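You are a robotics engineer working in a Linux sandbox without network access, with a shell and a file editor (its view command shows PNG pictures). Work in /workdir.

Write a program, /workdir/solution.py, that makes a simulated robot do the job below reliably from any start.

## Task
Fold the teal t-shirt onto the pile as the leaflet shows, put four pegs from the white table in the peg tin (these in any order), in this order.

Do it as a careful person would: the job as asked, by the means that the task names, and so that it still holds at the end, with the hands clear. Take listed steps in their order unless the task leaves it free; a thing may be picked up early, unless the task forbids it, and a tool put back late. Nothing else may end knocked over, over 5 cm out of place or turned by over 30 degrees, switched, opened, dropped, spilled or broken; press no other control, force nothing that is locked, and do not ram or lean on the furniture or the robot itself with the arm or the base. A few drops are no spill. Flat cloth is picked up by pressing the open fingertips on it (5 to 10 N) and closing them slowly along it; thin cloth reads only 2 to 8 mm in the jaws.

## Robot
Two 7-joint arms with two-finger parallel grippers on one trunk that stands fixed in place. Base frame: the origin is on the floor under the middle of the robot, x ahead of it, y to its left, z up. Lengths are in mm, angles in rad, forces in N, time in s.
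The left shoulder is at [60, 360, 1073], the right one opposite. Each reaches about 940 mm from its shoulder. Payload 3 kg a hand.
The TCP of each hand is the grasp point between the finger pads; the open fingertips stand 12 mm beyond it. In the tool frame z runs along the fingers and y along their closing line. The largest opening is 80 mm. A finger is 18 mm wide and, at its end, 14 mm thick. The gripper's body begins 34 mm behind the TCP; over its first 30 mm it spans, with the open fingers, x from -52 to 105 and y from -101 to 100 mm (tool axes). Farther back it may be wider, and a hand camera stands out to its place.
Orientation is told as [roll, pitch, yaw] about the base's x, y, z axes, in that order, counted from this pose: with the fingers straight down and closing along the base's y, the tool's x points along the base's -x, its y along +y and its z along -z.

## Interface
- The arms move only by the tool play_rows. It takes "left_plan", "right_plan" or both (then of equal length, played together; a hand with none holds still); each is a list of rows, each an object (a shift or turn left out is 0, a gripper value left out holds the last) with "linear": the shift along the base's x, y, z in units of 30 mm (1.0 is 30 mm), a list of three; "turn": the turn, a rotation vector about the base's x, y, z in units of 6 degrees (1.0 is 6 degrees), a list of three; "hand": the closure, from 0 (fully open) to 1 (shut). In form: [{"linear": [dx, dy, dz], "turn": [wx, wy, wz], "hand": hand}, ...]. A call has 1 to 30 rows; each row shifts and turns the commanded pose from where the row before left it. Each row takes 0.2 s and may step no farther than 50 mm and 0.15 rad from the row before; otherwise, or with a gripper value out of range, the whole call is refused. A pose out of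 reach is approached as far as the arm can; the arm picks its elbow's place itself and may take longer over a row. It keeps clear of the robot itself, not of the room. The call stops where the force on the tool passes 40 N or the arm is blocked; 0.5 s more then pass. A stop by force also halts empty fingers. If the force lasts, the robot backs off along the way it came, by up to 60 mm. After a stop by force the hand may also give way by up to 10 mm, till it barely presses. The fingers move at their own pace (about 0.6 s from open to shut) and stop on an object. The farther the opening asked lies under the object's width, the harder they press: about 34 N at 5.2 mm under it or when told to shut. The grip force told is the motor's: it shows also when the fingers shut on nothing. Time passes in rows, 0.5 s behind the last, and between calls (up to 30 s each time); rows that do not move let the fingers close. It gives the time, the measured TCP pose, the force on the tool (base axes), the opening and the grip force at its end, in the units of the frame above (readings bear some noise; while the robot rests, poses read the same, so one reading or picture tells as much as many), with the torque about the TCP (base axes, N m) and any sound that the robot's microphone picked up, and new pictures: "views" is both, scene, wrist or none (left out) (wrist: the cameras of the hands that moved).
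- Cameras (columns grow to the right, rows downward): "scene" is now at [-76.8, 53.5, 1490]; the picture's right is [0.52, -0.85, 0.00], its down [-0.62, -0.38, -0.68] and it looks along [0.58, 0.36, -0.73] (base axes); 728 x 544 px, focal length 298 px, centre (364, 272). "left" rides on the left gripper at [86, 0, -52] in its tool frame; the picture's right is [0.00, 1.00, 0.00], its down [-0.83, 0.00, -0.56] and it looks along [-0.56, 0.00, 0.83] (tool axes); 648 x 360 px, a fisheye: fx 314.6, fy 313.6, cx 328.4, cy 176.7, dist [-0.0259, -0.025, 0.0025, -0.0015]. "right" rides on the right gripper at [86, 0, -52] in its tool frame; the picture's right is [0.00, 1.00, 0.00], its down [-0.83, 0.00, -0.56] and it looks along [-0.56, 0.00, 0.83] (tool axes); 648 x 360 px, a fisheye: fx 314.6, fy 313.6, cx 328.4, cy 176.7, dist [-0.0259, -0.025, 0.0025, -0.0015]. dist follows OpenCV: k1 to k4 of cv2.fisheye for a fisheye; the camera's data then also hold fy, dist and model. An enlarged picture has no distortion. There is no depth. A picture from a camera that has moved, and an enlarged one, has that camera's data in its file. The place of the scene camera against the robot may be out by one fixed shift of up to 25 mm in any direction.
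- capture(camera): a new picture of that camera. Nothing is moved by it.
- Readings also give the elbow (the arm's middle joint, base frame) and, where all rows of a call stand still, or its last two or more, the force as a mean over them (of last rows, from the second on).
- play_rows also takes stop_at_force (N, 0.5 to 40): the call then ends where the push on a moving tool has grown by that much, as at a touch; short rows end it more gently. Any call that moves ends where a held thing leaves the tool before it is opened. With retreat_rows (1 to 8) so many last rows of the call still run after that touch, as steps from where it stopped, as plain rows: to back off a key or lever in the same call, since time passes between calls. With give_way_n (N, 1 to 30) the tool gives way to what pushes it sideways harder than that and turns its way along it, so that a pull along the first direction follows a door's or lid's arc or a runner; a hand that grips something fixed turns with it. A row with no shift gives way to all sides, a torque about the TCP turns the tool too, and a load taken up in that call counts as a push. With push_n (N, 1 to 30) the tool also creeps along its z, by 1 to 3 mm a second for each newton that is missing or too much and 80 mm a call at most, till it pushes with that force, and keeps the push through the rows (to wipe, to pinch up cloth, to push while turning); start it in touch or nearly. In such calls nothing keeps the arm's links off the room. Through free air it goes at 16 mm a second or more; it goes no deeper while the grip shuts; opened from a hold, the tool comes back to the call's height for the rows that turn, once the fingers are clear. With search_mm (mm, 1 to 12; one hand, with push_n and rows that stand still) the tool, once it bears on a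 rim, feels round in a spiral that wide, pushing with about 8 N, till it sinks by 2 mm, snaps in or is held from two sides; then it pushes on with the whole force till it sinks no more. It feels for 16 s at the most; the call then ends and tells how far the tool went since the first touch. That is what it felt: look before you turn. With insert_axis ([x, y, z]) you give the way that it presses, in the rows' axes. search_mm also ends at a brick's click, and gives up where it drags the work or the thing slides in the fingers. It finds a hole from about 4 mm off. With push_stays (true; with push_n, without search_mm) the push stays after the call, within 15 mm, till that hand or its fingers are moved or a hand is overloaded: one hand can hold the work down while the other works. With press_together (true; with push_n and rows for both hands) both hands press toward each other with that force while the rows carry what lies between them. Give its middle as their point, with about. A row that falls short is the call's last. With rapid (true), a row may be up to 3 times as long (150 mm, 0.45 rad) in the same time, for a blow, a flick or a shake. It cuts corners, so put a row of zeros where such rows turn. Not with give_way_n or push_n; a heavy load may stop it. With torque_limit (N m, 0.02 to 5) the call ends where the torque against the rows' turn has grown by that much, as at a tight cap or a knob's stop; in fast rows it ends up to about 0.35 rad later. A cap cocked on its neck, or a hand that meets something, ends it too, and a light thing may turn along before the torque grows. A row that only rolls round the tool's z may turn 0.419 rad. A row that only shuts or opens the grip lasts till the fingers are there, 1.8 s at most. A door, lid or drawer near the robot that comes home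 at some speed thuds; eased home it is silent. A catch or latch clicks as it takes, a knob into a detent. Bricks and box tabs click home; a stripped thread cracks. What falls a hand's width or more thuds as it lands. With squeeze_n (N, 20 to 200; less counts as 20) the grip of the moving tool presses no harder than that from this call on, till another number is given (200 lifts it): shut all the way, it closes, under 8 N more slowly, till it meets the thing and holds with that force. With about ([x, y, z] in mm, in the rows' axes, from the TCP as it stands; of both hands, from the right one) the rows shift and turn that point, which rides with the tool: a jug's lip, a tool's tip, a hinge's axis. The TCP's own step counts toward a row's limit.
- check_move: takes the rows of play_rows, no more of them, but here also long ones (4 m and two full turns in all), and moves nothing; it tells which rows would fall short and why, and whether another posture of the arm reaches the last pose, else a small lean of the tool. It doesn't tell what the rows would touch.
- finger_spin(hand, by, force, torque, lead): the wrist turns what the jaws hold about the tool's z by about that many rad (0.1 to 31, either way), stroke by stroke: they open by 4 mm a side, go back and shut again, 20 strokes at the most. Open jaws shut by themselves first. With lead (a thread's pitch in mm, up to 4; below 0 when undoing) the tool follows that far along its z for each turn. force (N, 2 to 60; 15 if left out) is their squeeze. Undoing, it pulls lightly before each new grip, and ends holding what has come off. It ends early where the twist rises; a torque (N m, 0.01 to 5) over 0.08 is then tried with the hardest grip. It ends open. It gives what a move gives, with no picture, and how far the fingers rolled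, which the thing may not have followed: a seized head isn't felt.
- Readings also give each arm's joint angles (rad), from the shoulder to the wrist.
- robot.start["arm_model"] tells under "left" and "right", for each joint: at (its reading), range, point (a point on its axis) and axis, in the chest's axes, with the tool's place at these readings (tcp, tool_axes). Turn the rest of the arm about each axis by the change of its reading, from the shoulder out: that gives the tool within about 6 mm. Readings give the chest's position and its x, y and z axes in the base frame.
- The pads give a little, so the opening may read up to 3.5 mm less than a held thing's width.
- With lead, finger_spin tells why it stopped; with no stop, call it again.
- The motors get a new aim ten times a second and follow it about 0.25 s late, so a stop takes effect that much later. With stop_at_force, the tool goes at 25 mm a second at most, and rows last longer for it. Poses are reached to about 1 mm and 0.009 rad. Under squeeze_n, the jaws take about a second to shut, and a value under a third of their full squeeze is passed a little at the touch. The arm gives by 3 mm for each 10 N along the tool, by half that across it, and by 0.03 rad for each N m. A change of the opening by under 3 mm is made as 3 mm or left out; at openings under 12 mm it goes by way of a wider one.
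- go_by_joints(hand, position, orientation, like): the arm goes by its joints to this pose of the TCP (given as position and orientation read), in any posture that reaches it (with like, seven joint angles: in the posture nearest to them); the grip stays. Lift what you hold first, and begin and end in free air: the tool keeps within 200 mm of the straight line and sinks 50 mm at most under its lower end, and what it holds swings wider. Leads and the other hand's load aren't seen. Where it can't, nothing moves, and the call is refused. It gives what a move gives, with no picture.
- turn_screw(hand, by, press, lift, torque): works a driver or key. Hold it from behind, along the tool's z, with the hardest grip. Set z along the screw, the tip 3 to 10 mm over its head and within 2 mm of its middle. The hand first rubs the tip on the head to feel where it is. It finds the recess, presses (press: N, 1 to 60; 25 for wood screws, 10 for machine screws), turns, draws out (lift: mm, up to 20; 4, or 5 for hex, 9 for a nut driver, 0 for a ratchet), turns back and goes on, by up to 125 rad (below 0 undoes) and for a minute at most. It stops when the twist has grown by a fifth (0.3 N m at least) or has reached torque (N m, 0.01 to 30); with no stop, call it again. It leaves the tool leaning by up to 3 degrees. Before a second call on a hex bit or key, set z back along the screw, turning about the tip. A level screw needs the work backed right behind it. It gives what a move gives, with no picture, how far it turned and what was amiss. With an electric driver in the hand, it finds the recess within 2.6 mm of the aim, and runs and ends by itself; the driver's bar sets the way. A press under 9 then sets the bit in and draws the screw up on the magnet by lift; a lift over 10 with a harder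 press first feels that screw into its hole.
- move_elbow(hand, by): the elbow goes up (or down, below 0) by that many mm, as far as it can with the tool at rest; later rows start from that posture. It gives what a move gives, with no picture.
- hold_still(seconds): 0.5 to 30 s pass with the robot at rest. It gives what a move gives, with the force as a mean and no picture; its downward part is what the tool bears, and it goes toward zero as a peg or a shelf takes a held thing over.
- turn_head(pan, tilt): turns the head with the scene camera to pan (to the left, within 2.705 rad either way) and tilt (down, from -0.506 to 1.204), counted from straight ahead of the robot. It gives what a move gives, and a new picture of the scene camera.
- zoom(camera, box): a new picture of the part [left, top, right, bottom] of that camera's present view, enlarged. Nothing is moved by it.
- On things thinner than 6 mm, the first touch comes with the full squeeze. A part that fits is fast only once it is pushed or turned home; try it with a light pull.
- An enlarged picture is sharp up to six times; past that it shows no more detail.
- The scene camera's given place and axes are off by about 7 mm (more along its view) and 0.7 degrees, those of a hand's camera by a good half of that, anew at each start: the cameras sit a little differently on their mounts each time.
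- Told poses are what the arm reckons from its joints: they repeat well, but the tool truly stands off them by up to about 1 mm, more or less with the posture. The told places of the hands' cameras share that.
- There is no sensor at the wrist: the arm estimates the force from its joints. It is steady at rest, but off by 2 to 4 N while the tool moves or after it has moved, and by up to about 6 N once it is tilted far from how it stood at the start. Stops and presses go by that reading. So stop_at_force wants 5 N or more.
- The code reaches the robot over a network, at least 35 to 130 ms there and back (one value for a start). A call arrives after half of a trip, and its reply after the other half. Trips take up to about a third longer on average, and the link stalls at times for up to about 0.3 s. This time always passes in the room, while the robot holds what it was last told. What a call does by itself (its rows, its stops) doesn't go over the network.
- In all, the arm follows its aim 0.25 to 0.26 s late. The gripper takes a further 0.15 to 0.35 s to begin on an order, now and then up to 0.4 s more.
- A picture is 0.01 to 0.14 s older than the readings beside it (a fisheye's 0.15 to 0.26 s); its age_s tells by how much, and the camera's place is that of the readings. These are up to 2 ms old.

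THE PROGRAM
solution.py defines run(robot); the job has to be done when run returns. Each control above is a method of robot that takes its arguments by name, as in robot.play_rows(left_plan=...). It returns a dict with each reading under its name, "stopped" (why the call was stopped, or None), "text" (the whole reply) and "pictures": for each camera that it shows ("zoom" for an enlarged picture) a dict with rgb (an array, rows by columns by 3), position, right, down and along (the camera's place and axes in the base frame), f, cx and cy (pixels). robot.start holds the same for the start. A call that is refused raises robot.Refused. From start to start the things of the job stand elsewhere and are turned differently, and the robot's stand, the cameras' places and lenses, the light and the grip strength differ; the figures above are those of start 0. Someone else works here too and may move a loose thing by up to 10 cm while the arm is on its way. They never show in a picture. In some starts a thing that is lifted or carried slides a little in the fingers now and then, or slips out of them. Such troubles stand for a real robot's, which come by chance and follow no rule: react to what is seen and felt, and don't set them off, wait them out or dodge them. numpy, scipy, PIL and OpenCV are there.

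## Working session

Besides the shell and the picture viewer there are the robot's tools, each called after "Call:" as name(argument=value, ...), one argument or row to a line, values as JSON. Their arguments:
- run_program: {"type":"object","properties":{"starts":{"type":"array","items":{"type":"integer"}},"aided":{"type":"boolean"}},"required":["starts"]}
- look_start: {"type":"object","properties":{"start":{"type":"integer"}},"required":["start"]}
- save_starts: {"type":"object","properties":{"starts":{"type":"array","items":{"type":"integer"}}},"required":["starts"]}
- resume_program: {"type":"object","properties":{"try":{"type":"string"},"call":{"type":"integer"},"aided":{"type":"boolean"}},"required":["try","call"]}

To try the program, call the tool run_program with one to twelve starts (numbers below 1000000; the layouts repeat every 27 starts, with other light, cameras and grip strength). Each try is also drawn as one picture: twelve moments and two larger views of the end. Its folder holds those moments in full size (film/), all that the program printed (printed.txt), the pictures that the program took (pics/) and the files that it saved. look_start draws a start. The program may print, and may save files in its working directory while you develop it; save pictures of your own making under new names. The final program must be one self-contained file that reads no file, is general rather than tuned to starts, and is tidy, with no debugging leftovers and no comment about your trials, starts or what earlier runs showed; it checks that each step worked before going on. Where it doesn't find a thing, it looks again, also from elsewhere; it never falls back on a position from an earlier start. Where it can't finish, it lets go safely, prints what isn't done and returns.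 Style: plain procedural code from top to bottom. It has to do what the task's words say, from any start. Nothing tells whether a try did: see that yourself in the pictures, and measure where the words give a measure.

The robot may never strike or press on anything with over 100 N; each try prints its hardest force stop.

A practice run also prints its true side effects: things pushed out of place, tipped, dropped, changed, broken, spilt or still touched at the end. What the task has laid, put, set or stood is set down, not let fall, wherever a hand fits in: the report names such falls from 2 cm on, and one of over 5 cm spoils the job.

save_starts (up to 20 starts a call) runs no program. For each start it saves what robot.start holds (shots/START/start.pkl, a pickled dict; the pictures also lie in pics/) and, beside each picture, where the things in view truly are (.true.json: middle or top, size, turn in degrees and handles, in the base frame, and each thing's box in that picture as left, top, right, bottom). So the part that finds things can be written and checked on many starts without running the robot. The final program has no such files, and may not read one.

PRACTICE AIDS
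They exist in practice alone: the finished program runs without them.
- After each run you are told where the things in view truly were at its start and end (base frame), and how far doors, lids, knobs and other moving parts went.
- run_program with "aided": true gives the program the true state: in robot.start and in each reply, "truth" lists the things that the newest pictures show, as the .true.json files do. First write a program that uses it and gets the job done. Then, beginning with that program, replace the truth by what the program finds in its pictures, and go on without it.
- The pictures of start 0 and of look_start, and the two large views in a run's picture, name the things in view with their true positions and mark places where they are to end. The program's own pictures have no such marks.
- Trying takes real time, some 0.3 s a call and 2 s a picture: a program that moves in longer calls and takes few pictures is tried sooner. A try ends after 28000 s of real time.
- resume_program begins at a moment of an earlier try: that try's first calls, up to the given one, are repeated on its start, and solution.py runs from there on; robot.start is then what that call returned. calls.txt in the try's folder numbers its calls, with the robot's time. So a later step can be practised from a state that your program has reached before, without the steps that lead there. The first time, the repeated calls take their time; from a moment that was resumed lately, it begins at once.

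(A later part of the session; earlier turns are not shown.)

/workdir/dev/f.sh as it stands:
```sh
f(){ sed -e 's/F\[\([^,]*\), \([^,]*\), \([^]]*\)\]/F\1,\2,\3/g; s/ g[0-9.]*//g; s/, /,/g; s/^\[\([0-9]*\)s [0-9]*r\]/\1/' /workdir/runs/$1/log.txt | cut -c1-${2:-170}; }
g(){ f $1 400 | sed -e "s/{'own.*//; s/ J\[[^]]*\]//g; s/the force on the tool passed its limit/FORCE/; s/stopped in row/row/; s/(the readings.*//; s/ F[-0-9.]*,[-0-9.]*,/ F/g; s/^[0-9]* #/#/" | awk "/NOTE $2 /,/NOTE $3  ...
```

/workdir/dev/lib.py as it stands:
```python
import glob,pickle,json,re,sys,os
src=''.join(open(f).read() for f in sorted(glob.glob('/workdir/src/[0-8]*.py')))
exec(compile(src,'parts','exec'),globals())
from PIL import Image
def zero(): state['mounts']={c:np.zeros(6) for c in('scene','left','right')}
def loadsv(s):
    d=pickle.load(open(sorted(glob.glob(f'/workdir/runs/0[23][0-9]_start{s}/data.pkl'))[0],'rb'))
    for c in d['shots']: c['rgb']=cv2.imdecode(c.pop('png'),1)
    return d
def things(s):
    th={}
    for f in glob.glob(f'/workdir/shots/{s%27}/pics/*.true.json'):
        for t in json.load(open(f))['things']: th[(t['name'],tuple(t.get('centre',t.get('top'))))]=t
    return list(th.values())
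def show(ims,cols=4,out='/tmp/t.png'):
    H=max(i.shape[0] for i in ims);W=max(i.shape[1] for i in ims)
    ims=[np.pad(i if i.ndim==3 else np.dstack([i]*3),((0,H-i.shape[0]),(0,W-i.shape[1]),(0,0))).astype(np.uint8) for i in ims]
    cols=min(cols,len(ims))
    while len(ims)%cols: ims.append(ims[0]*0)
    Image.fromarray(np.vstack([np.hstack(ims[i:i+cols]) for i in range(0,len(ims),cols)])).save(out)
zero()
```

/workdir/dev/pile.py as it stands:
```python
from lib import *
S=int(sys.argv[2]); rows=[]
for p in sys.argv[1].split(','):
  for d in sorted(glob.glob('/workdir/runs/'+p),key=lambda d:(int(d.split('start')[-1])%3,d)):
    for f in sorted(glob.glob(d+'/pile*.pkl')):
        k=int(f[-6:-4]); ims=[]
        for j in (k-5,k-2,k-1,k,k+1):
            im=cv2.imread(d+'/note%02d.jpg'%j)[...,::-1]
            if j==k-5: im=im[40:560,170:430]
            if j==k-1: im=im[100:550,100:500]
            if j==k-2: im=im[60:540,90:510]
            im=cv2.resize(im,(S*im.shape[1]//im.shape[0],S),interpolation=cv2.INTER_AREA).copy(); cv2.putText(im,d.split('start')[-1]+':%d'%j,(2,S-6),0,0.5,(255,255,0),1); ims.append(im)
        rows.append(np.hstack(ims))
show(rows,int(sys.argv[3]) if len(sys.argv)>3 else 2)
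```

Call:
run_program(
  starts=[2,3,6,8,9,12,13,16,18,21,22,23],
  aided=true,
)

```text
start 2: the program ran to its end; ended at 751 s after 420 calls; force stops 0; side effects: none; picture: runs/048_start2/film.png
truly, at the start (base frame, mm): teal t-shirt middle [666.0, -84.0, 763.0], its own corners (two of the hem, then the upper outer ends) [[637.0, -75.0, 751.0], [620.0, -88.0, 741.0], [681.0, -152.0, 741.0], [612.0, 5.0, 741.0]], the middle of its top edge [727.0, -72.0, 742.0], 23% lying open; peg middle [529.0, -646.0, 748.0], turned 30.0 degrees; peg tin inside top [806.0, 178.0, 744.0], turned -22.0 degrees; peg middle [752.0, -691.0, 748.0], turned 36.0 degrees; peg middle [540.0, 223.0, 748.0], turned -169.0 degrees; peg middle [609.0, 521.0, 748.0], turned -126.0 degrees; peg tin middle [806.0, 178.0, 762.0], turned -22.0 degrees; folded yellow t-shirt middle [782.0, -418.0, 771.0], turned -122.0 degrees; folded red t-shirt middle [775.0, -420.0, 750.0], turned -125.0 degrees
truly, at the end (base frame, mm): teal t-shirt middle [740.0, -426.0, 787.0], its own corners (two of the hem, then the upper outer ends) [[851.0, -472.0, 802.0], [822.0, -533.0, 797.0], [809.0, -415.0, 799.0], [639.0, -298.0, 745.0]], the middle of its top edge [712.0, -497.0, 807.0], 34% lying open; peg middle [499.0, 449.0, 748.0], turned -169.0 degrees; peg tin inside top [819.0, 190.0, 744.0], turned -17.0 degrees; peg middle [752.0, -691.0, 748.0], turned 36.0 degrees; peg middle [529.0, -646.0, 748.0], turned 30.0 degrees; peg middle [609.0, 521.0, 748.0], turned -126.0 degrees
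The shirt is not folded onto the pile: it does not lie true on the pile.

start 3: the program ran to its end; ended at 810 s after 493 calls; force stops 0; side effects: none; picture: runs/048_start3/film.png
truly, at the start (base frame, mm): teal t-shirt middle [702.0, -48.0, 763.0], its own corners (two of the hem, then the upper outer ends) [[673.0, -45.0, 751.0], [659.0, -62.0, 741.0], [734.0, -110.0, 741.0], [628.0, 26.0, 741.0]], the middle of its top edge [759.0, -21.0, 742.0], 22% lying open; peg middle [538.0, 247.0, 748.0], turned 112.0 degrees; peg tin inside top [855.0, 344.0, 744.0], turned 74.0 degrees; peg middle [496.0, -105.0, 748.0], turned -82.0 degrees; peg middle [599.0, -276.0, 748.0], turned 164.0 degrees; peg middle [641.0, 416.0, 748.0], turned -99.0 degrees; folded yellow t-shirt middle [640.0, -432.0, 771.0], turned -106.0 degrees; folded red t-shirt middle [635.0, -440.0, 750.0], turned -109.0 degrees; leaflet middle [999.0, -143.0, 873.0], turned -88.0 degrees
truly, at the end (base frame, mm): teal t-shirt middle [743.0, 22.0, 745.0], its own corners (two of the hem, then the upper outer ends) [[534.0, -145.0, 745.0], [544.0, 179.0, 744.0], [816.0, 263.0, 743.0], [815.0, -213.0, 751.0]], the middle of its top edge [758.0, 24.0, 746.0], 72% lying open; peg middle [505.0, 450.0, 748.0], turned -168.0 degrees; peg tin inside top [860.0, 353.0, 744.0], turned 74.0 degrees; peg middle [522.0, 370.0, 748.0], turned 1.0 degrees; peg middle [505.0, 542.0, 748.0], turned -157.0 degrees; peg middle [641.0, 416.0, 748.0], turned -99.0 degrees; folded yellow t-shirt middle [640.0, -432.0, 771.0], turned -106.0 degrees
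The shirt is not folded onto the pile: it would not lie flat for folding.

start 6: the program ran to its end; ended at 572 s after 316 calls; force stops 0; side effects: none; picture: runs/048_start6/film.png
truly, at the start (base frame, mm): teal t-shirt middle [730.0, -107.0, 763.0], its own corners (two of the hem, then the upper outer ends) [[702.0, -118.0, 751.0], [697.0, -139.0, 741.0], [785.0, -150.0, 741.0], [632.0, -73.0, 741.0]], the middle of its top edge [770.0, -59.0, 742.0], 22% lying open; peg middle [556.0, 301.0, 748.0], turned -26.0 degrees; peg tin inside top [774.0, 179.0, 744.0], turned -20.0 degrees; peg middle [752.0, -311.0, 748.0], turned -145.0 degrees; peg middle [732.0, 445.0, 748.0], turned 172.0 degrees; peg middle [578.0, -267.0, 748.0], turned 132.0 degrees; peg tin middle [774.0, 179.0, 762.0], turned -20.0 degrees
truly, at the end (base frame, mm): teal t-shirt middle [716.0, -496.0, 798.0], its own corners (two of the hem, then the upper outer ends) [[804.0, -474.0, 806.0], [807.0, -506.0, 800.0], [743.0, -475.0, 801.0], [731.0, -538.0, 794.0]], the middle of its top edge [810.0, -526.0, 797.0], 25% lying open; peg middle [554.0, 450.0, 748.0], turned -170.0 degrees; peg tin inside top [775.0, 182.0, 744.0], turned -21.0 degrees; peg middle [604.0, 379.0, 748.0], turned -175.0 degrees; peg middle [732.0, 445.0, 748.0], turned 172.0 degrees; peg middle [556.0, 301.0, 748.0], turned -26.0 degrees
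The shirt is not folded onto the pile: it does not lie true on the pile.

start 8: the program ran to its end; ended at 804 s after 425 calls; force stops 4, the hardest at 40 N; side effects: child pile was pushed out of place; picture: runs/048_start8/film.png
truly, at the start (base frame, mm): teal t-shirt middle [664.0, -200.0, 763.0], its own corners (two of the hem, then the upper outer ends) [[634.0, -201.0, 751.0], [623.0, -220.0, 741.0], [704.0, -257.0, 741.0], [581.0, -137.0, 741.0]], the middle of its top edge [717.0, -166.0, 742.0], 22% lying open; peg middle [699.0, 354.0, 748.0], turned 60.0 degrees; peg tin inside top [794.0, 183.0, 744.0], turned -6.0 degrees; peg middle [765.0, -46.0, 748.0], turned 65.0 degrees; peg middle [536.0, -392.0, 748.0], turned -94.0 degrees; peg middle [503.0, -676.0, 748.0], turned -70.0 degrees; peg tin middle [794.0, 183.0, 762.0], turned -6.0 degrees
truly, at the end (base frame, mm): teal t-shirt middle [657.0, -507.0, 795.0], its own corners (two of the hem, then the upper outer ends) [[762.0, -534.0, 793.0], [747.0, -557.0, 802.0], [680.0, -460.0, 801.0], [704.0, -485.0, 794.0]], the middle of its top edge [733.0, -532.0, 817.0], 26% lying open; peg middle [507.0, 452.0, 748.0], turned -169.0 degrees; peg tin inside top [794.0, 194.0, 744.0], turned -3.0 degrees; peg middle [507.0, 369.0, 748.0], turned -177.0 degrees; peg middle [621.0, 422.0, 748.0], turned -174.0 degrees; peg middle [699.0, 354.0, 748.0], turned 60.0 degrees; folded yellow t-shirt middle [654.0, -503.0, 771.0], turned -109.0 degrees; folded red t-shirt middle [657.0, -505.0, 750.0], turned -113.0 degrees
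The shirt is not folded onto the pile: the pile could not be slid back to its place.

start 9: the program ran to its end; ended at 840 s after 448 calls; force stops 4, the hardest at 40 N; side effects: child pile was pushed out of place; picture: runs/048_start9/film.png
truly, at the start (base frame, mm): teal t-shirt middle [611.0, -169.0, 763.0], its own corners (two of the hem, then the upper outer ends) [[581.0, -172.0, 751.0], [571.0, -192.0, 741.0], [654.0, -223.0, 741.0], [523.0, -112.0, 741.0]], the middle of its top edge [661.0, -131.0, 742.0], 22% lying open; peg middle [547.0, 198.0, 748.0], turned 180.0 degrees; peg tin inside top [517.0, 355.0, 744.0], turned -172.0 degrees; peg middle [595.0, -326.0, 748.0], turned 176.0 degrees; peg middle [485.0, -524.0, 748.0], turned 94.0 degrees; peg middle [526.0, -2.0, 748.0], turned -145.0 degrees; folded yellow t-shirt middle [731.0, -520.0, 771.0], turned -115.0 degrees; folded red t-shirt middle [725.0, -522.0, 750.0], turned -118.0 degrees; peg tin middle [517.0, 355.0, 762.0], turned -172.0 degrees
truly, at the end (base frame, mm): teal t-shirt middle [632.0, -498.0, 796.0], its own corners (two of the hem, then the upper outer ends) [[737.0, -465.0, 789.0], [723.0, -551.0, 788.0], [666.0, -475.0, 795.0], [643.0, -540.0, 791.0]], the middle of its top edge [735.0, -531.0, 787.0], 26% lying open; peg middle [688.0, 466.0, 748.0], turned -171.0 degrees; peg tin inside top [518.0, 376.0, 744.0], turned -164.0 degrees; peg middle [706.0, 387.0, 748.0], turned 1.0 degrees; peg middle [813.0, 451.0, 748.0], turned 6.0 degrees; peg middle [810.0, 329.0, 748.0], turned -5.0 degrees; peg tin middle [518.0, 376.0, 762.0], turned -164.0 degrees; folded yellow t-shirt middle [649.0, -492.0, 771.0], turned -110.0 degrees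; folded red t-shirt middle [649.0, -498.0, 750.0], turned -111.0 degrees
The shirt is not folded onto the pile: the pile could not be slid back to its place.

start 12: the program ran to its end; ended at 741 s after 460 calls; force stops 0; side effects: none; picture: runs/048_start12/film.png
truly, at the start (base frame, mm): teal t-shirt middle [779.0, -60.0, 763.0], its own corners (two of the hem, then the upper outer ends) [[750.0, -67.0, 751.0], [742.0, -87.0, 741.0], [828.0, -110.0, 741.0], [687.0, -12.0, 741.0]], the middle of its top edge [826.0, -18.0, 742.0], 22% lying open; peg middle [799.0, -536.0, 748.0], turned 90.0 degrees; peg tin inside top [690.0, 569.0, 744.0], turned -17.0 degrees; peg middle [659.0, -585.0, 748.0], turned 27.0 degrees; peg middle [596.0, 175.0, 748.0], turned -109.0 degrees; peg middle [599.0, -34.0, 748.0], turned 85.0 degrees; folded yellow t-shirt middle [767.0, -345.0, 771.0], turned -117.0 degrees; folded red t-shirt middle [761.0, -347.0, 750.0], turned -119.0 degrees
truly, at the end (base frame, mm): teal t-shirt middle [812.0, 9.0, 748.0], its own corners (two of the hem, then the upper outer ends) [[716.0, 90.0, 742.0], [853.0, 290.0, 748.0], [621.0, 51.0, 748.0], [807.0, -201.0, 744.0]], the middle of its top edge [785.0, -151.0, 742.0], 55% lying open; peg middle [603.0, 449.0, 748.0], turned 10.0 degrees; peg tin inside top [690.0, 569.0, 744.0], turned -17.0 degrees; peg middle [598.0, 367.0, 748.0], turned -179.0 degrees; peg middle [799.0, -536.0, 748.0], turned 90.0 degrees; peg middle [659.0, -585.0, 748.0], turned 27.0 degrees
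The shirt is not folded onto the pile: it would not lie flat for folding.

start 13: the program ran to its end; ended at 412 s after 248 calls; force stops 0; side effects: none; picture: runs/048_start13/film.png
truly, at the start (base frame, mm): teal t-shirt middle [646.0, -5.0, 763.0], its own corners (two of the hem, then the upper outer ends) [[617.0, -12.0, 751.0], [610.0, -33.0, 741.0], [696.0, -52.0, 741.0], [551.0, 39.0, 741.0]], the middle of its top edge [690.0, 40.0, 742.0], 22% lying open; peg middle [473.0, 431.0, 748.0], turned 121.0 degrees; peg middle [568.0, -638.0, 748.0], turned 177.0 degrees; peg middle [515.0, -191.0, 748.0], turned -159.0 degrees; peg middle [685.0, 508.0, 748.0], turned -30.0 degrees; leaflet middle [903.0, -48.0, 873.0], turned -87.0 degrees; folded yellow t-shirt middle [619.0, -372.0, 771.0], turned -82.0 degrees; folded red t-shirt middle [621.0, -375.0, 750.0], turned -85.0 degrees
truly, at the end (base frame, mm): teal t-shirt middle [598.0, -366.0, 794.0], its own corners (two of the hem, then the upper outer ends) [[701.0, -325.0, 800.0], [703.0, -358.0, 800.0], [598.0, -318.0, 801.0], [625.0, -420.0, 801.0]], the middle of its top edge [695.0, -344.0, 803.0], 26% lying open; peg middle [564.0, 486.0, 748.0], turned 15.0 degrees; peg tin inside top [922.0, 506.0, 744.0], turned -97.0 degrees; peg middle [568.0, -638.0, 748.0], turned 177.0 degrees; peg middle [473.0, 431.0, 748.0], turned 121.0 degrees; peg middle [685.0, 508.0, 748.0], turned -30.0 degrees

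start 16: the program ran to its end; ended at 579 s after 324 calls; force stops 0; side effects: none; picture: runs/048_start16/film.png
truly, at the start (base frame, mm): teal t-shirt middle [570.0, -31.0, 763.0], its own corners (two of the hem, then the upper outer ends) [[540.0, -27.0, 751.0], [526.0, -42.0, 741.0], [598.0, -94.0, 741.0], [500.0, 47.0, 741.0]], the middle of its top edge [628.0, -7.0, 742.0], 22% lying open; peg middle [638.0, -215.0, 748.0], turned 179.0 degrees; peg middle [536.0, -655.0, 748.0], turned 88.0 degrees; peg middle [592.0, 190.0, 748.0], turned -26.0 degrees; peg middle [583.0, 337.0, 748.0], turned -89.0 degrees; folded yellow t-shirt middle [667.0, -464.0, 771.0], turned -63.0 degrees; folded red t-shirt middle [669.0, -475.0, 750.0], turned -66.0 degrees; leaflet middle [915.0, -17.0, 873.0], turned -89.0 degrees
truly, at the end (base frame, mm): teal t-shirt middle [654.0, -472.0, 797.0], its own corners (two of the hem, then the upper outer ends) [[735.0, -406.0, 800.0], [756.0, -464.0, 808.0], [632.0, -433.0, 806.0], [697.0, -510.0, 795.0]], the middle of its top edge [737.0, -434.0, 799.0], 26% lying open; peg middle [500.0, 450.0, 748.0], turned 11.0 degrees; peg tin inside top [910.0, 453.0, 744.0], turned 18.0 degrees; peg middle [499.0, 367.0, 748.0], turned -180.0 degrees; peg middle [621.0, 462.0, 748.0], turned 10.0 degrees; peg middle [583.0, 337.0, 748.0], turned -89.0 degrees; folded yellow t-shirt middle [659.0, -466.0, 771.0], turned -64.0 degrees

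start 18: the program ran to its end; ended at 454 s after 273 calls; force stops 0; side effects: none; picture: runs/048_start18/film.png
truly, at the start (base frame, mm): teal t-shirt middle [667.0, 35.0, 763.0], its own corners (two of the hem, then the upper outer ends) [[637.0, 37.0, 751.0], [624.0, 20.0, 741.0], [700.0, -26.0, 741.0], [590.0, 107.0, 741.0]], the middle of its top edge [723.0, 64.0, 742.0], 22% lying open; peg middle [610.0, 158.0, 748.0], turned 4.0 degrees; peg tin inside top [777.0, 492.0, 744.0], turned -145.0 degrees; peg middle [681.0, -166.0, 748.0], turned -13.0 degrees; peg middle [463.0, 531.0, 748.0], turned -79.0 degrees; peg middle [636.0, -517.0, 748.0], turned -142.0 degrees; folded yellow t-shirt middle [736.0, -319.0, 771.0], turned -95.0 degrees; folded red t-shirt middle [734.0, -332.0, 750.0], turned -98.0 degrees
truly, at the end (base frame, mm): teal t-shirt middle [730.0, -329.0, 794.0], its own corners (two of the hem, then the upper outer ends) [[817.0, -308.0, 812.0], [838.0, -358.0, 797.0], [743.0, -303.0, 793.0], [747.0, -358.0, 790.0]], the middle of its top edge [813.0, -333.0, 817.0], 27% lying open; peg middle [501.0, 427.0, 748.0], turned 9.0 degrees; peg tin inside top [777.0, 492.0, 744.0], turned -145.0 degrees; peg middle [566.0, 516.0, 748.0], turned -162.0 degrees; peg middle [463.0, 531.0, 748.0], turned -79.0 degrees; peg middle [636.0, -517.0, 748.0], turned -142.0 degrees

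start 21: the program ran to its end; ended at 538 s after 308 calls; force stops 0; side effects: none; picture: runs/048_start21/film.png
truly, at the start (base frame, mm): teal t-shirt middle [635.0, 18.0, 763.0], its own corners (two of the hem, then the upper outer ends) [[605.0, 17.0, 751.0], [594.0, -1.0, 741.0], [674.0, -39.0, 741.0], [552.0, 82.0, 741.0]], the middle of its top edge [688.0, 52.0, 742.0], 22% lying open; peg middle [453.0, -555.0, 748.0], turned 120.0 degrees; peg middle [680.0, -194.0, 748.0], turned 178.0 degrees; peg middle [558.0, 483.0, 748.0], turned 38.0 degrees; peg middle [680.0, 155.0, 748.0], turned 24.0 degrees; folded yellow t-shirt middle [597.0, -376.0, 771.0], turned -97.0 degrees; folded red t-shirt middle [595.0, -390.0, 750.0], turned -100.0 degrees
truly, at the end (base frame, mm): teal t-shirt middle [574.0, -380.0, 797.0], its own corners (two of the hem, then the upper outer ends) [[681.0, -350.0, 809.0], [650.0, -414.0, 794.0], [562.0, -354.0, 810.0], [586.0, -430.0, 793.0]], the middle of its top edge [659.0, -387.0, 820.0], 24% lying open; peg middle [462.0, 438.0, 748.0], turned 11.0 degrees; peg tin inside top [912.0, 493.0, 744.0], turned -103.0 degrees; peg middle [491.0, 537.0, 748.0], turned 23.0 degrees; peg middle [553.0, 384.0, 748.0], turned 3.0 degrees; peg middle [558.0, 483.0, 748.0], turned 38.0 degrees; folded yellow t-shirt middle [590.0, -375.0, 771.0], turned -92.0 degrees

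start 22: the program ran to its end; ended at 559 s after 324 calls; force stops 1, the hardest at 40 N; side effects: none; picture: runs/048_start22/film.png
truly, at the start (base frame, mm): teal t-shirt middle [649.0, 30.0, 763.0], its own corners (two of the hem, then the upper outer ends) [[620.0, 33.0, 751.0], [606.0, 16.0, 741.0], [681.0, -32.0, 741.0], [575.0, 103.0, 741.0]], the middle of its top edge [706.0, 57.0, 742.0], 22% lying open; peg middle [575.0, -222.0, 748.0], turned 38.0 degrees; peg tin inside top [837.0, 603.0, 744.0], turned 131.0 degrees; peg middle [781.0, 287.0, 748.0], turned -39.0 degrees; peg middle [626.0, 201.0, 748.0], turned -60.0 degrees; peg middle [628.0, -95.0, 748.0], turned 161.0 degrees; folded yellow t-shirt middle [673.0, -387.0, 771.0], turned -99.0 degrees; folded red t-shirt middle [670.0, -401.0, 750.0], turned -102.0 degrees
truly, at the end (base frame, mm): teal t-shirt middle [642.0, -383.0, 796.0], its own corners (two of the hem, then the upper outer ends) [[743.0, -370.0, 794.0], [725.0, -422.0, 800.0], [668.0, -315.0, 800.0], [664.0, -441.0, 796.0]], the middle of its top edge [746.0, -399.0, 798.0], 25% lying open; peg middle [554.0, 450.0, 748.0], turned 10.0 degrees; peg tin inside top [837.0, 603.0, 744.0], turned 131.0 degrees; peg middle [552.0, 368.0, 748.0], turned 0.0 degrees; peg middle [553.0, 539.0, 748.0], turned -159.0 degrees; peg middle [667.0, 418.0, 748.0], turned 6.0 degrees

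start 23: the program ran to its end; ended at 904 s after 521 calls; force stops 1, the hardest at 40 N; side effects: none; picture: runs/048_start23/film.png
truly, at the start (base frame, mm): teal t-shirt middle [710.0, -154.0, 763.0], its own corners (two of the hem, then the upper outer ends) [[681.0, -164.0, 751.0], [675.0, -183.0, 741.0], [762.0, -201.0, 741.0], [614.0, -114.0, 741.0]], the middle of its top edge [753.0, -109.0, 742.0], 22% lying open; peg middle [572.0, -588.0, 748.0], turned 47.0 degrees; peg tin inside top [893.0, 335.0, 744.0], turned -98.0 degrees; peg middle [713.0, -241.0, 748.0], turned -17.0 degrees; peg middle [679.0, 412.0, 748.0], turned 103.0 degrees; peg middle [650.0, 3.0, 748.0], turned -29.0 degrees; peg tin middle [893.0, 335.0, 762.0], turned -98.0 degrees; folded yellow t-shirt middle [753.0, -537.0, 771.0], turned -82.0 degrees; folded red t-shirt middle [755.0, -540.0, 750.0], turned -84.0 degrees
truly, at the end (base frame, mm): teal t-shirt middle [758.0, -542.0, 796.0], its own corners (two of the hem, then the upper outer ends) [[839.0, -489.0, 796.0], [830.0, -568.0, 800.0], [782.0, -483.0, 802.0], [790.0, -593.0, 791.0]], the middle of its top edge [816.0, -536.0, 810.0], 23% lying open; peg middle [602.0, 389.0, 748.0], turned 3.0 degrees; peg tin inside top [893.0, 335.0, 744.0], turned -98.0 degrees; peg middle [773.0, 469.0, 748.0], turned -171.0 degrees; peg middle [756.0, 330.0, 748.0], turned -4.0 degrees; peg middle [679.0, 412.0, 748.0], turned 103.0 degrees
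The shirt is not folded onto the pile: it does not lie true on the pile.
```

```bash
cd /workdir/dev; for d in /workdir/runs/048*; do echo == $d; grep -E 'edges|ONPILE|MISFIT|slide back|AFTER|TRUE|dock|limit' $d/log.txt | cut -c1-230; done; python3 pile.py '048*' 230 2
```

```text
== /workdir/runs/048_start12
[741s 4262r] AFTER shirt_onto_pile hem [872.0, 0.0] edge [527.0, 0.0] home [767.1, -345.5] -27.0 pile [767.1, -345.5] -27.0
[741s 4264r] AFTER pegs_into_tin hem [872.0, 0.0] edge [527.0, 0.0] home [767.1, -345.5] -27.0 pile [767.1, -345.5] -27.0
== /workdir/runs/048_start13
[251s 1346r] slide back 40 [766.3, -9.2]
[294s 1592r] dock [560.0, -320.0] 8.0 0
[324s 1632r] edges {'left': np.float64(3.960945095262388), 'right': np.float64(-1.3173475079592796)} length 228.6
[373s 1904r] TRUE 13 corners [[103, -64, 789], [103, 88, 791], [-100, 85, 801], [-89, -94, 801]] own [[98, 28, 802], [95, -6, 801], [-3, 48, 801], [10, -57, 801]] neck [[89, 9, 803]] 825.0 yellow [] []
[373s 1904r] ONPILE edges [-1.0, -1.6, -11.0, -6.2] bulges [1.0, 2.6, 0.0, 2.2] askew 1.5 bare 7.0 creased 2.2
[373s 1904r] MISFIT 77.5
[411s 2005r] AFTER shirt_onto_pile hem [746.0, 0.0] edge [381.0, 0.0] home [616.3, -374.5] 8.0 pile [616.3, -369.3] 14.0
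[411s 2005r] AFTER pegs_into_tin hem [746.0, 0.0] edge [381.0, 0.0] home [616.3, -374.5] 8.0 pile [616.3, -369.3] 14.0
== /workdir/runs/048_start16
[420s 1977r] slide back 40 [791.8, 0.2]
[468s 2200r] dock [580.0, -380.0] 27.0 0
[498s 2240r] edges {'left': np.float64(6.022160654163444), 'right': np.float64(-4.382653829541834)} length 225.9
[548s 2462r] TRUE 15 corners [[113, -71, 790], [104, 78, 801], [-96, 81, 792], [-82, -90, 792]] own [[95, 28, 800], [89, -34, 808], [-10, 47, 807], [16, -51, 795]] neck [[85, 0, 799]] 827.0 yellow [[2, 3, 771]] [0]
[548s 2462r] ONPILE edges [7.0, -5.0, -15.6, -3.6] bulges [0.0, 0.0, 0.6, 2.6] askew 1.1 bare 8.0 creased 1.5
[548s 2462r] MISFIT 89.1
[578s 2549r] AFTER shirt_onto_pile hem [768.0, 0.0] edge [383.0, 0.0] home [666.9, -467.7] 27.0 pile [670.3, -473.1] 26.0
[578s 2550r] AFTER pegs_into_tin hem [768.0, 0.0] edge [383.0, 0.0] home [666.9, -467.7] 27.0 pile [670.3, -473.1] 26.0
== /workdir/runs/048_start18
[316s 1728r] slide back 35 [776.6, -34.6]
[362s 1912r] dock [540.0, -330.0] 5.0 0
[385s 1949r] edges {'left': np.float64(5.4025600223512305), 'right': np.float64(3.9396808846501408)} length 231.1
[434s 2237r] TRUE 12 corners [[104, -80, 796], [111, 77, 791], [-96, 101, 784], [-95, -87, 786]] own [[80, 28, 812], [104, -19, 797], [7, 32, 793], [13, -21, 790]] neck [[65, 4, 817]] 827.0 yellow [[0, 4, 771]] [0]
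[434s 2237r] ONPILE edges [0.4, 4.0, -12.0, -6.0] bulges [0.6, 2.0, 0.0, 0.0] askew 6.3 bare 5.1 creased 3.0
[434s 2237r] MISFIT 63.2
[454s 2325r] AFTER shirt_onto_pile hem [758.0, -30.0] edge [383.0, 0.0] home [736.1, -321.7] -4.0 pile [742.8, -339.6] 1.0
[454s 2326r] AFTER pegs_into_tin hem [758.0, -30.0] edge [383.0, 0.0] home [736.1, -321.7] -4.0 pile [742.8, -339.6] 1.0
== /workdir/runs/048_start2
[540s 2771r] dock [520.0, -300.0] -9.9 60
[556s 2812r] dock [530.0, -290.0] -10.2 0
[595s 2861r] edges {'left': np.float64(-7.745495901949958), 'right': np.float64(3.6902185290699996)} length 222.3
[640s 3058r] TRUE 18 corners [[109, -75, 792], [78, 95, 784], [-154, 56, 721], [-84, -117, 783]] own [[66, 32, 802], [93, -28, 797], [-6, 38, 801], [-160, -27, 664]] neck [[-6, -86, 809]] 822.0 yellow [] []
[640s 3058r] MISFIT inf
[750s 3491r] AFTER shirt_onto_pile hem [783.0, -70.0] edge [383.0, 0.0] home [782.6, -417.8] -32.0 pile [761.5, -423.6] 47.0
[750s 3492r] AFTER pegs_into_tin hem [783.0, -70.0] edge [383.0, 0.0] home [782.6, -417.8] -32.0 pile [761.5, -423.6] 47.0
== /workdir/runs/048_start21
[373s 1734r] slide back 20 [778.0, -37.6]
[418s 1922r] dock [520.0, -330.0] -0.2 0
[449s 1963r] edges {'left': np.float64(2.3311216385232636), 'right': np.float64(-10.581402284313205)} length 229.8
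[496s 2241r] TRUE 13 corners [[93, -75, 784], [94, 76, 792], [-105, 86, 804], [-96, -91, 791]] own [[91, 33, 810], [63, -31, 794], [-28, 24, 810], [1, -51, 793]] neck [[69, -4, 821]] 832.0 yellow [[2, 2, 771]] [0]
[496s 2241r] ONPILE edges [-15.6, -9.0, -5.0, -4.0] bulges [0.6, 1.0, 1.0, 1.0] askew 0.7 bare 6.4 creased 3.3
[496s 2241r] MISFIT 93.6
[537s 2359r] AFTER shirt_onto_pile hem [758.0, -40.0] edge [383.0, 0.0] home [595.8, -376.6] -7.0 pile [595.5, -384.5] 2.0
[537s 2360r] AFTER pegs_into_tin hem [758.0, -40.0] edge [383.0, 0.0] home [595.8, -376.6] -7.0 pile [595.5, -384.5] 2.0
== /workdir/runs/048_start22
[381s 1712r] slide back 55 [873.4, 9.8]
[424s 1890r] dock [600.0, -260.0] 3.4 30
[442s 1961r] dock [600.0, -260.0] 3.4 0
[474s 2011r] edges {'left': np.float64(2.1026388311586217), 'right': np.float64(-9.772707970076805)} length 235.4
[522s 2281r] TRUE 13 corners [[93, -79, 783], [90, 81, 786], [-105, 84, 783], [-102, -89, 793]] own [[84, 24, 795], [72, -30, 800], [5, 69, 800], [14, -56, 795]] neck [[91, -5, 798]] 817.0 yellow [] []
[522s 2281r] ONPILE edges [-12.8, -10.0, -2.0, -7.6] bulges [2.8, 1.0, 0.0, 2.6] askew 6.2 bare 2.4 creased 2.0
[522s 2281r] MISFIT 80.0
[552s 2375r] #319 r [533, -386, 764, -3, 20, -1] F[-0.1, -1.8, 0.7] o79.9 g0.1 stopped in row 14 (right hand): the force on the tool passed its limit at 40 N (the readings are from after th
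[558s 2381r] AFTER shirt_onto_pile hem [849.0, 0.0] edge [479.0, 0.0] home [671.0, -389.8] -8.0 pile [660.1, -389.9] 0.0
[558s 2382r] AFTER pegs_into_tin hem [849.0, 0.0] edge [479.0, 0.0] home [671.0, -389.8] -8.0 pile [660.1, -389.9] 0.0
== /workdir/runs/048_start23
[478s 2319r] #295 r [790, -86, 752, 18, 0, 0] F[-1.0, 0.1, 0.7] o3.3 g2.6 stopped in row 1 (right hand): the force on the tool passed its limit at 40 N (the readings are from after the
[709s 3260r] slide back 75 [897.3, -3.6]
[750s 3439r] dock [660.0, -200.0] 8.0 120
[770s 3512r] dock [660.0, -200.0] 8.0 0
[792s 3550r] edges {'left': np.float64(0.31734322947516214), 'right': np.float64(6.097090744903705)} length 230.1
[849s 3796r] TRUE 18 corners [[108, -75, 786], [102, 78, 792], [-75, 90, 790], [-88, -85, 799]] own [[94, 41, 795], [86, -36, 804], [38, 53, 802], [33, -54, 791]] neck [[73, -11, 816]] 834.0 yellow [] []
[849s 3796r] ONPILE edges [-7.0, -6.2, -27.0, -1.0] bulges [1.0, 2.2, 0.0, 1.0] askew 4.4 bare 6.8 creased 3.9
[849s 3796r] MISFIT 154.5
[904s 3984r] AFTER shirt_onto_pile hem [869.0, 0.0] edge [529.0, 0.0] home [752.9, -540.6] 8.0 pile [764.4, -550.6] 6.0
[904s 3984r] AFTER pegs_into_tin hem [869.0, 0.0] edge [529.0, 0.0] home [752.9, -540.6] 8.0 pile [764.4, -550.6] 6.0
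== /workdir/runs/048_start3
[810s 4029r] AFTER shirt_onto_pile hem [831.0, 0.0] edge [431.0, 0.0] home [638.1, -432.9] -16.0 pile [638.1, -432.9] -16.0
[810s 4030r] AFTER pegs_into_tin hem [831.0, 0.0] edge [431.0, 0.0] home [638.1, -432.9] -16.0 pile [638.1, -432.9] -16.0
== /workdir/runs/048_start6
[348s 1723r] slide back 80 [855.4, -108.6]
[408s 2028r] dock [610.0, -250.0] 5.0 150
[429s 2140r] dock [610.0, -250.0] 5.0 0
[484s 2213r] edges {'left': np.float64(3.360784858979368), 'right': np.float64(4.832722998454345)} length 223.0
[534s 2447r] TRUE 12 corners [[118, -111, 779], [116, 81, 793], [-56, 58, 816], [-57, -98, 791]] own [[111, 16, 807], [117, -15, 801], [50, 10, 801], [44, -54, 794]] neck [[122, -36, 799]] 846.0 yellow [] []
[534s 2447r] ONPILE edges [16.4, -10.2, -49.0, 20.4] bulges [2.6, 4.2, 1.0, 2.6] askew 2.9 bare 11.8 creased 2.4
[534s 2447r] MISFIT 257.9
[572s 2567r] AFTER shirt_onto_pile hem [829.0, -80.0] edge [479.0, 0.0] home [698.6, -477.6] -3.0 pile [706.7, -488.9] -6.0
[572s 2568r] AFTER pegs_into_tin hem [829.0, -80.0] edge [479.0, 0.0] home [698.6, -477.6] -3.0 pile [706.7, -488.9] -6.0
== /workdir/runs/048_start8
[531s 2497r] slide back 75 [865.8, -69.7]
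[579s 2692r] dock [550.0, -290.0] -1.9 60
[596s 2753r] dock [550.0, -290.0] -1.9 0
[636s 2797r] edges {'left': np.float64(-5.243588415530938), 'right': np.float64(6.299643255522577)} length 227.2
[687s 2995r] TRUE 16 corners [[113, 86, 786], [-95, 92, 793], [-86, -96, 793], [112, -71, 789]] own [[105, 10, 795], [97, -16, 805], [4, 54, 801], [35, 38, 794]] neck [[72, 2, 819]] 835.0 yellow [] []
[687s 2995r] ONPILE edges [4.0, -7.6, -15.0, -1.6] bulges [1.0, 2.6, 0.0, 1.6] askew 4.4 bare 7.2 creased 2.3
[687s 2995r] MISFIT 80.4
[734s 3199r] #394 r [476, -408, 764, -19, 19, -7] F[-0.9, 1.3, -1.6] o80.0 g0.2 J[-1.8, -1.0, 2.1, 2.6, 2.1, 0.6, -1.1] stopped in row 11 (right hand): the force on the tool passed its limit at 40 N (the readings are from after th
[749s 3234r] #401 r [495, -408, 763, -17, 19, -6] F[-2.0, 0.3, -1.5] o80.0 g0.1 J[-1.0, 0.6, 0.6, 2.5, -2.0, 0.3, 1.8] stopped in row 6 (right hand): the force on the tool passed its limit at 40 N (the readings are from after the
[787s 3340r] #415 r [513, -469, 763, -18, 19, -7] F[-2.5, -0.1, -1.3] o80.0 g0.0 stopped in row 7 (right hand): the force on the tool passed its limit at 40 N (the readings are from after the
[800s 3375r] #421 r [537, -472, 763, -18, 19, -7] F[-1.9, 1.1, -3.0] o80.0 g0.1 stopped in row 8 (right hand): the force on the tool passed its limit at 40 N (the readings are from after the
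[804s 3384r] AFTER shirt_onto_pile hem [831.0, -80.0] edge [431.0, 0.0] home [780.3, -539.9] -28.0 pile [662.8, -515.1] -17.0
[804s 3385r] AFTER pegs_into_tin hem [831.0, -80.0] edge [431.0, 0.0] home [780.3, -539.9] -28.0 pile [662.8, -515.1] -17.0
== /workdir/runs/048_start9
[547s 2292r] slide back 25 [846.1, -12.0]
[564s 2330r] slide back 5 [823.3, -7.6]
[612s 2458r] dock [520.0, -320.0] -1.7 0
[668s 2527r] edges {'left': np.float64(-9.781531828595593), 'right': np.float64(3.2293695160198417)} length 239.9
[718s 2735r] TRUE 17 corners [[86, -94, 785], [92, 76, 800], [-100, 78, 787], [-108, -96, 797]] own [[74, 59, 788], [89, -23, 795], [10, 27, 795], [10, -40, 791]] neck [[91, -3, 796]] 832.0 yellow [] []
[718s 2735r] ONPILE edges [-12.2, -9.0, -1.0, 2.0] bulges [6.2, 3.0, 1.0, 0.0] askew 1.1 bare 8.5 creased 2.6
[718s 2735r] MISFIT 94.9
[766s 2845r] #416 r [447, -415, 762, -17, 18, -6] F[1.5, -2.0, -0.9] o79.9 g0.1 J[-1.8, -0.9, 2.1, 2.6, 2.1, 0.6, -1.2] stopped in row 7 (right hand): the force on the tool passed its limit at 40 N (the readings are from after the
[783s 2874r] #423 r [464, -420, 762, -17, 19, -6] F[-0.1, -0.6, -2.2] o79.9 g0.1 J[-1.9, -0.9, 2.2, 2.6, 2.1, 0.5, -1.3] stopped in row 7 (right hand): the force on the tool passed its limit at 40 N (the readings are from after th
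[800s 2910r] #430 r [493, -430, 764, -17, 20, -6] F[1.1, -0.8, -0.8] o79.9 g0.2 J[-1.9, -1.0, 2.1, 2.5, 2.0, 0.6, -1.2] stopped in row 9 (right hand): the force on the tool passed its limit at 40 N (the readings are from after the
[817s 2948r] #437 r [525, -441, 761, -17, 19, -6] F[1.5, -1.0, -3.2] o79.9 g0.1 stopped in row 10 (right hand): the force on the tool passed its limit at 40 N (the readings are from after th
[839s 2998r] AFTER shirt_onto_pile hem [806.0, 0.0] edge [381.0, 0.0] home [729.6, -520.7] -24.0 pile [650.0, -505.9] -14.0
[839s 2999r] AFTER pegs_into_tin hem [806.0, 0.0] edge [381.0, 0.0] home [729.6, -520.7] -24.0 pile [650.0, -505.9] -14.0
```

View /tmp/t.png

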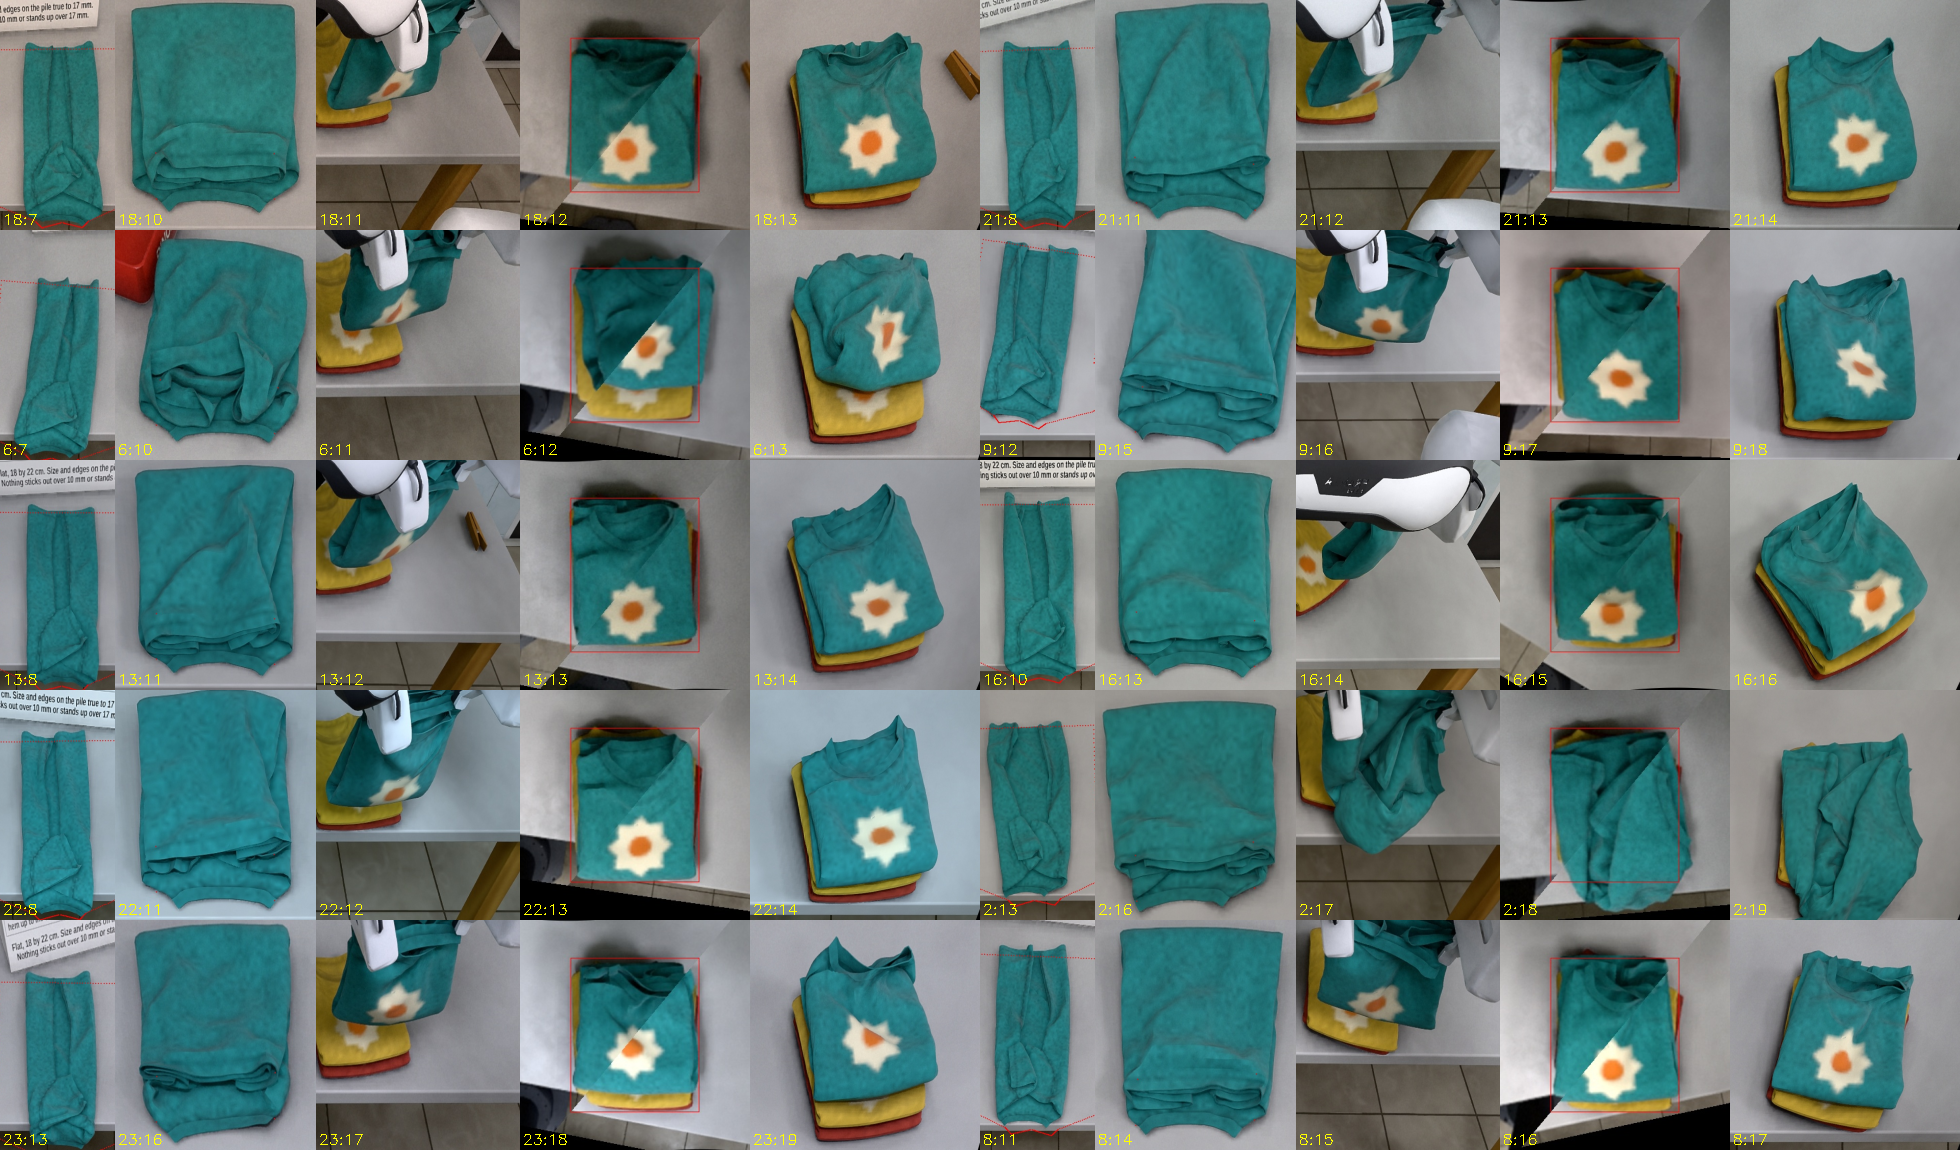

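```bash
cd /workdir/dev; . ./f.sh; f 048_start9 210 | awk '/MISFIT/,0' | grep -v '\[3[89][0-9],-\?[56][09][0-9],1[01]' | head -50; f 048_start22 210 | awk '/MISFIT/,0' | grep -v '\[3[89][0-9],-\?[56][09][0-9],1[01]'| head -30; python3 notes.py '048_start3,048_start12' 240 'None' 8
```

```text
718 MISFIT 94.9
724 #401 r [507,-192,819,-85,2,-20] F1.4,-2.8,-0.6 o79.9 J[1.1,0.4,-0.7,2.4,-0.1,0.6,2.1] 
727 #402 r [506,-192,760,-85,2,-20] F2.7,0.5,-3.2 o79.9 J[1.2,0.6,-0.7,2.3,0.2,0.4,1.9] 
733 #403 r [623,-432,760,-109,-7,-19] F2.1,-0.6,-2.0 o79.9 J[0.7,0.9,-0.7,2.0,0.4,0.6,1.7] 
735 #404 r [633,-403,900,-108,0,0] F1.3,-2.4,-2.8 o79.9 J[0.7,0.4,-0.8,2.1,0.5,0.8,1.5] 
741 PILE 270 [519.3,-510.5] -26.0 [([522.0,-499.0,771.0],-120.0),([521.0,-502.0,750.0],-121.0)]
745 #408 r [459,-635,820,64,9,18] F-0.7,-2.6,-0.4 o79.9 
748 #409 r [460,-633,760,64,8,18] F-0.7,-1.8,-0.9 o79.9 
751 #410 r [530,-542,760,66,8,18] F-0.7,-3.2,-0.4 o79.9 
753 #411 r [518,-570,900,66,0,0] F0.1,-0.9,-2.7 o79.9 
756 PILE 90 [549.5,-444.0] -17.0 [([551.0,-432.0,771.0],-112.0),([552.0,-436.0,750.0],-113.0)]
760 #414 r [401,-399,820,-17,16,-5] F0.3,-0.8,1.0 o79.9 J[-1.5,-0.6,1.9,2.8,1.8,0.4,-1.1] 
764 #415 r [401,-398,760,-17,15,-5] F0.9,-2.7,-1.6 o79.9 J[-1.7,-0.8,2.1,2.7,2.1,0.5,-1.2] 
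766 #416 r [447,-415,762,-17,18,-6] F1.5,-2.0,-0.9 o79.9 J[-1.8,-0.9,2.1,2.6,2.1,0.6,-1.2] stopped in row 7 (right hand): the force on the tool passed its limit at 40 N (the readings are from after the
768 #417 r [418,-402,900,-17,0,0] F2.7,-0.9,-1.8 o79.9 J[-1.3,-0.7,1.3,2.8,1.0,0.8,-0.5] 
774 PILE 0 [567.4,-449.2] -16.0 [([569.0,-437.0,771.0],-111.0),([570.0,-442.0,750.0],-112.0)]
778 #421 r [417,-406,820,-16,17,-5] F2.1,-0.5,-2.2 o79.9 J[-1.7,-0.5,2.0,2.8,1.9,0.3,-1.2] 
781 #422 r [418,-406,759,-16,17,-5] F2.0,-0.7,-0.7 o79.9 J[-1.8,-0.8,2.2,2.7,2.1,0.5,-1.3] 
783 #423 r [464,-420,762,-17,19,-6] F-0.1,-0.6,-2.2 o79.9 J[-1.9,-0.9,2.2,2.6,2.1,0.5,-1.3] stopped in row 7 (right hand): the force on the tool passed its limit at 40 N (the readings are from after the
786 #424 r [436,-409,900,-17,0,0] F-0.2,-1.5,-3.0 o79.9 J[-1.4,-0.6,1.4,2.7,0.9,0.8,-0.5] 
790 PILE 0 [585.7,-453.5] -15.0 [([586.0,-440.0,771.0],-110.0),([587.0,-447.0,750.0],-111.0)]
795 #428 r [435,-412,820,-15,18,-5] F1.7,-1.2,-2.7 o79.9 J[-1.6,-0.7,1.9,2.7,1.9,0.5,-1.2] 
798 #429 r [435,-413,760,-15,18,-5] F0.6,-1.1,0.7 o79.9 J[-1.8,-0.9,2.1,2.6,2.1,0.6,-1.3] 
800 #430 r [493,-430,764,-17,20,-6] F1.1,-0.8,-0.8 o79.9 J[-1.9,-1.0,2.1,2.5,2.0,0.6,-1.2] stopped in row 9 (right hand): the force on the tool passed its limit at 40 N (the readings are from after the
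802 #431 r [465,-418,900,-17,0,0] F1.0,-0.4,-1.2 o79.9 J[-1.5,-0.7,1.5,2.6,1.0,0.9,-0.5] 
807 PILE 0 [616.0,-460.6] -14.0 [([616.0,-447.0,771.0],-109.0),([616.0,-454.0,750.0],-110.0)]
811 #435 r [465,-422,820,-14,19,-5] F1.1,-1.3,-2.0 o79.9 J[0.6,0.4,-1.0,2.7,-1.1,-0.4,1.1] 
814 #436 r [464,-424,760,-14,20,-5] F0.4,-2.3,-1.8 o79.9 J[0.5,0.7,-0.8,2.7,-0.7,-0.6,0.9] 
817 #437 r [525,-441,761,-17,19,-6] F1.5,-1.0,-3.2 o79.9 stopped in row 10 (right hand): the force on the tool passed its limit at 40 N (the readings are from after th
819 #438 r [498,-429,900,-17,0,0] F1.4,-1.9,-2.0 o79.9 
822 PILE 0 [651.4,-469.4] -14.0 [([650.0,-456.0,771.0],-110.0)]
826 #441 r [685,-338,821,-104,-5,-19] F-0.7,-1.2,0.3 o79.9 
829 #442 r [685,-336,759,-104,-5,-20] F0.5,0.5,-2.2 o79.9 
831 #443 r [684,-400,761,-107,-6,-19] F1.4,1.5,-0.1 o79.9 
833 #444 r [693,-370,900,-107,0,0] F2.5,-3.5,-1.7 o79.9 
839 PILE 270 [650.0,-505.9] -14.0 [([649.0,-492.0,771.0],-110.0),([649.0,-498.0,750.0],-111.0)]
839 AFTER shirt_onto_pile hem [806.0,0.0] edge [381.0,0.0] home [729.6,-520.7] -24.0 pile [650.0,-505.9] -14.0
839 NOTE 19 {'own_corners': [[737.0,-465.0,789.0],[723.0,-551.0,788.0],[666.0,-475.0,795.0],[643.0,-540.0,791.0]],'corners': [[759.0,-454.0,801.0],[581.0,-390.0,788.0],[513.0,-551.0,796.0],[694.0,-617.0,780.0]]
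839 DUMP state.pkl 448
839 AFTER pegs_into_tin hem [806.0,0.0] edge [381.0,0.0] home [729.6,-520.7] -24.0 pile [650.0,-505.9] -14.0
522 MISFIT 80.0
527 #310 r [560,-132,819,-76,5,-20] F2.4,0.4,1.4 o79.9 
530 #311 r [559,-131,761,-76,5,-19] F1.1,-0.4,2.6 o79.9 
535 #312 r [663,-286,759,-92,-1,-20] F1.2,0.4,0.5 o79.9 
537 #313 r [665,-256,901,-92,0,0] F1.7,-0.5,0.4 o79.9 
543 PILE 270 [622.3,-396.5] 2.0 []
546 #317 r [466,-402,821,2,20,0] F-1.4,0.4,0.6 o79.9 
549 #318 r [466,-403,759,2,20,1] F0.4,-0.1,-0.9 o79.9 
552 #319 r [533,-386,764,-3,20,-1] F-0.1,-1.8,0.7 o79.9 stopped in row 14 (right hand): the force on the tool passed its limit at 40 N (the readings are from after th
554 #320 r [503,-385,899,-3,0,0] F1.9,-0.1,1.6 o79.9 
558 PILE 0 [660.1,-389.9] 0.0 []
558 AFTER shirt_onto_pile hem [849.0,0.0] edge [479.0,0.0] home [671.0,-389.8] -8.0 pile [660.1,-389.9] 0.0
558 NOTE 15 {'own_corners': [[743.0,-370.0,794.0],[725.0,-422.0,800.0],[668.0,-315.0,800.0],[664.0,-441.0,796.0]],'corners': [[756.0,-314.0,786.0],[562.0,-288.0,783.0],[545.0,-460.0,793.0],[739.0,-473.0,783.0]]
558 DUMP state.pkl 324
558 AFTER pegs_into_tin hem [849.0,0.0] edge [479.0,0.0] home [671.0,-389.8] -8.0 pile [660.1,-389.9] 0.0
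```

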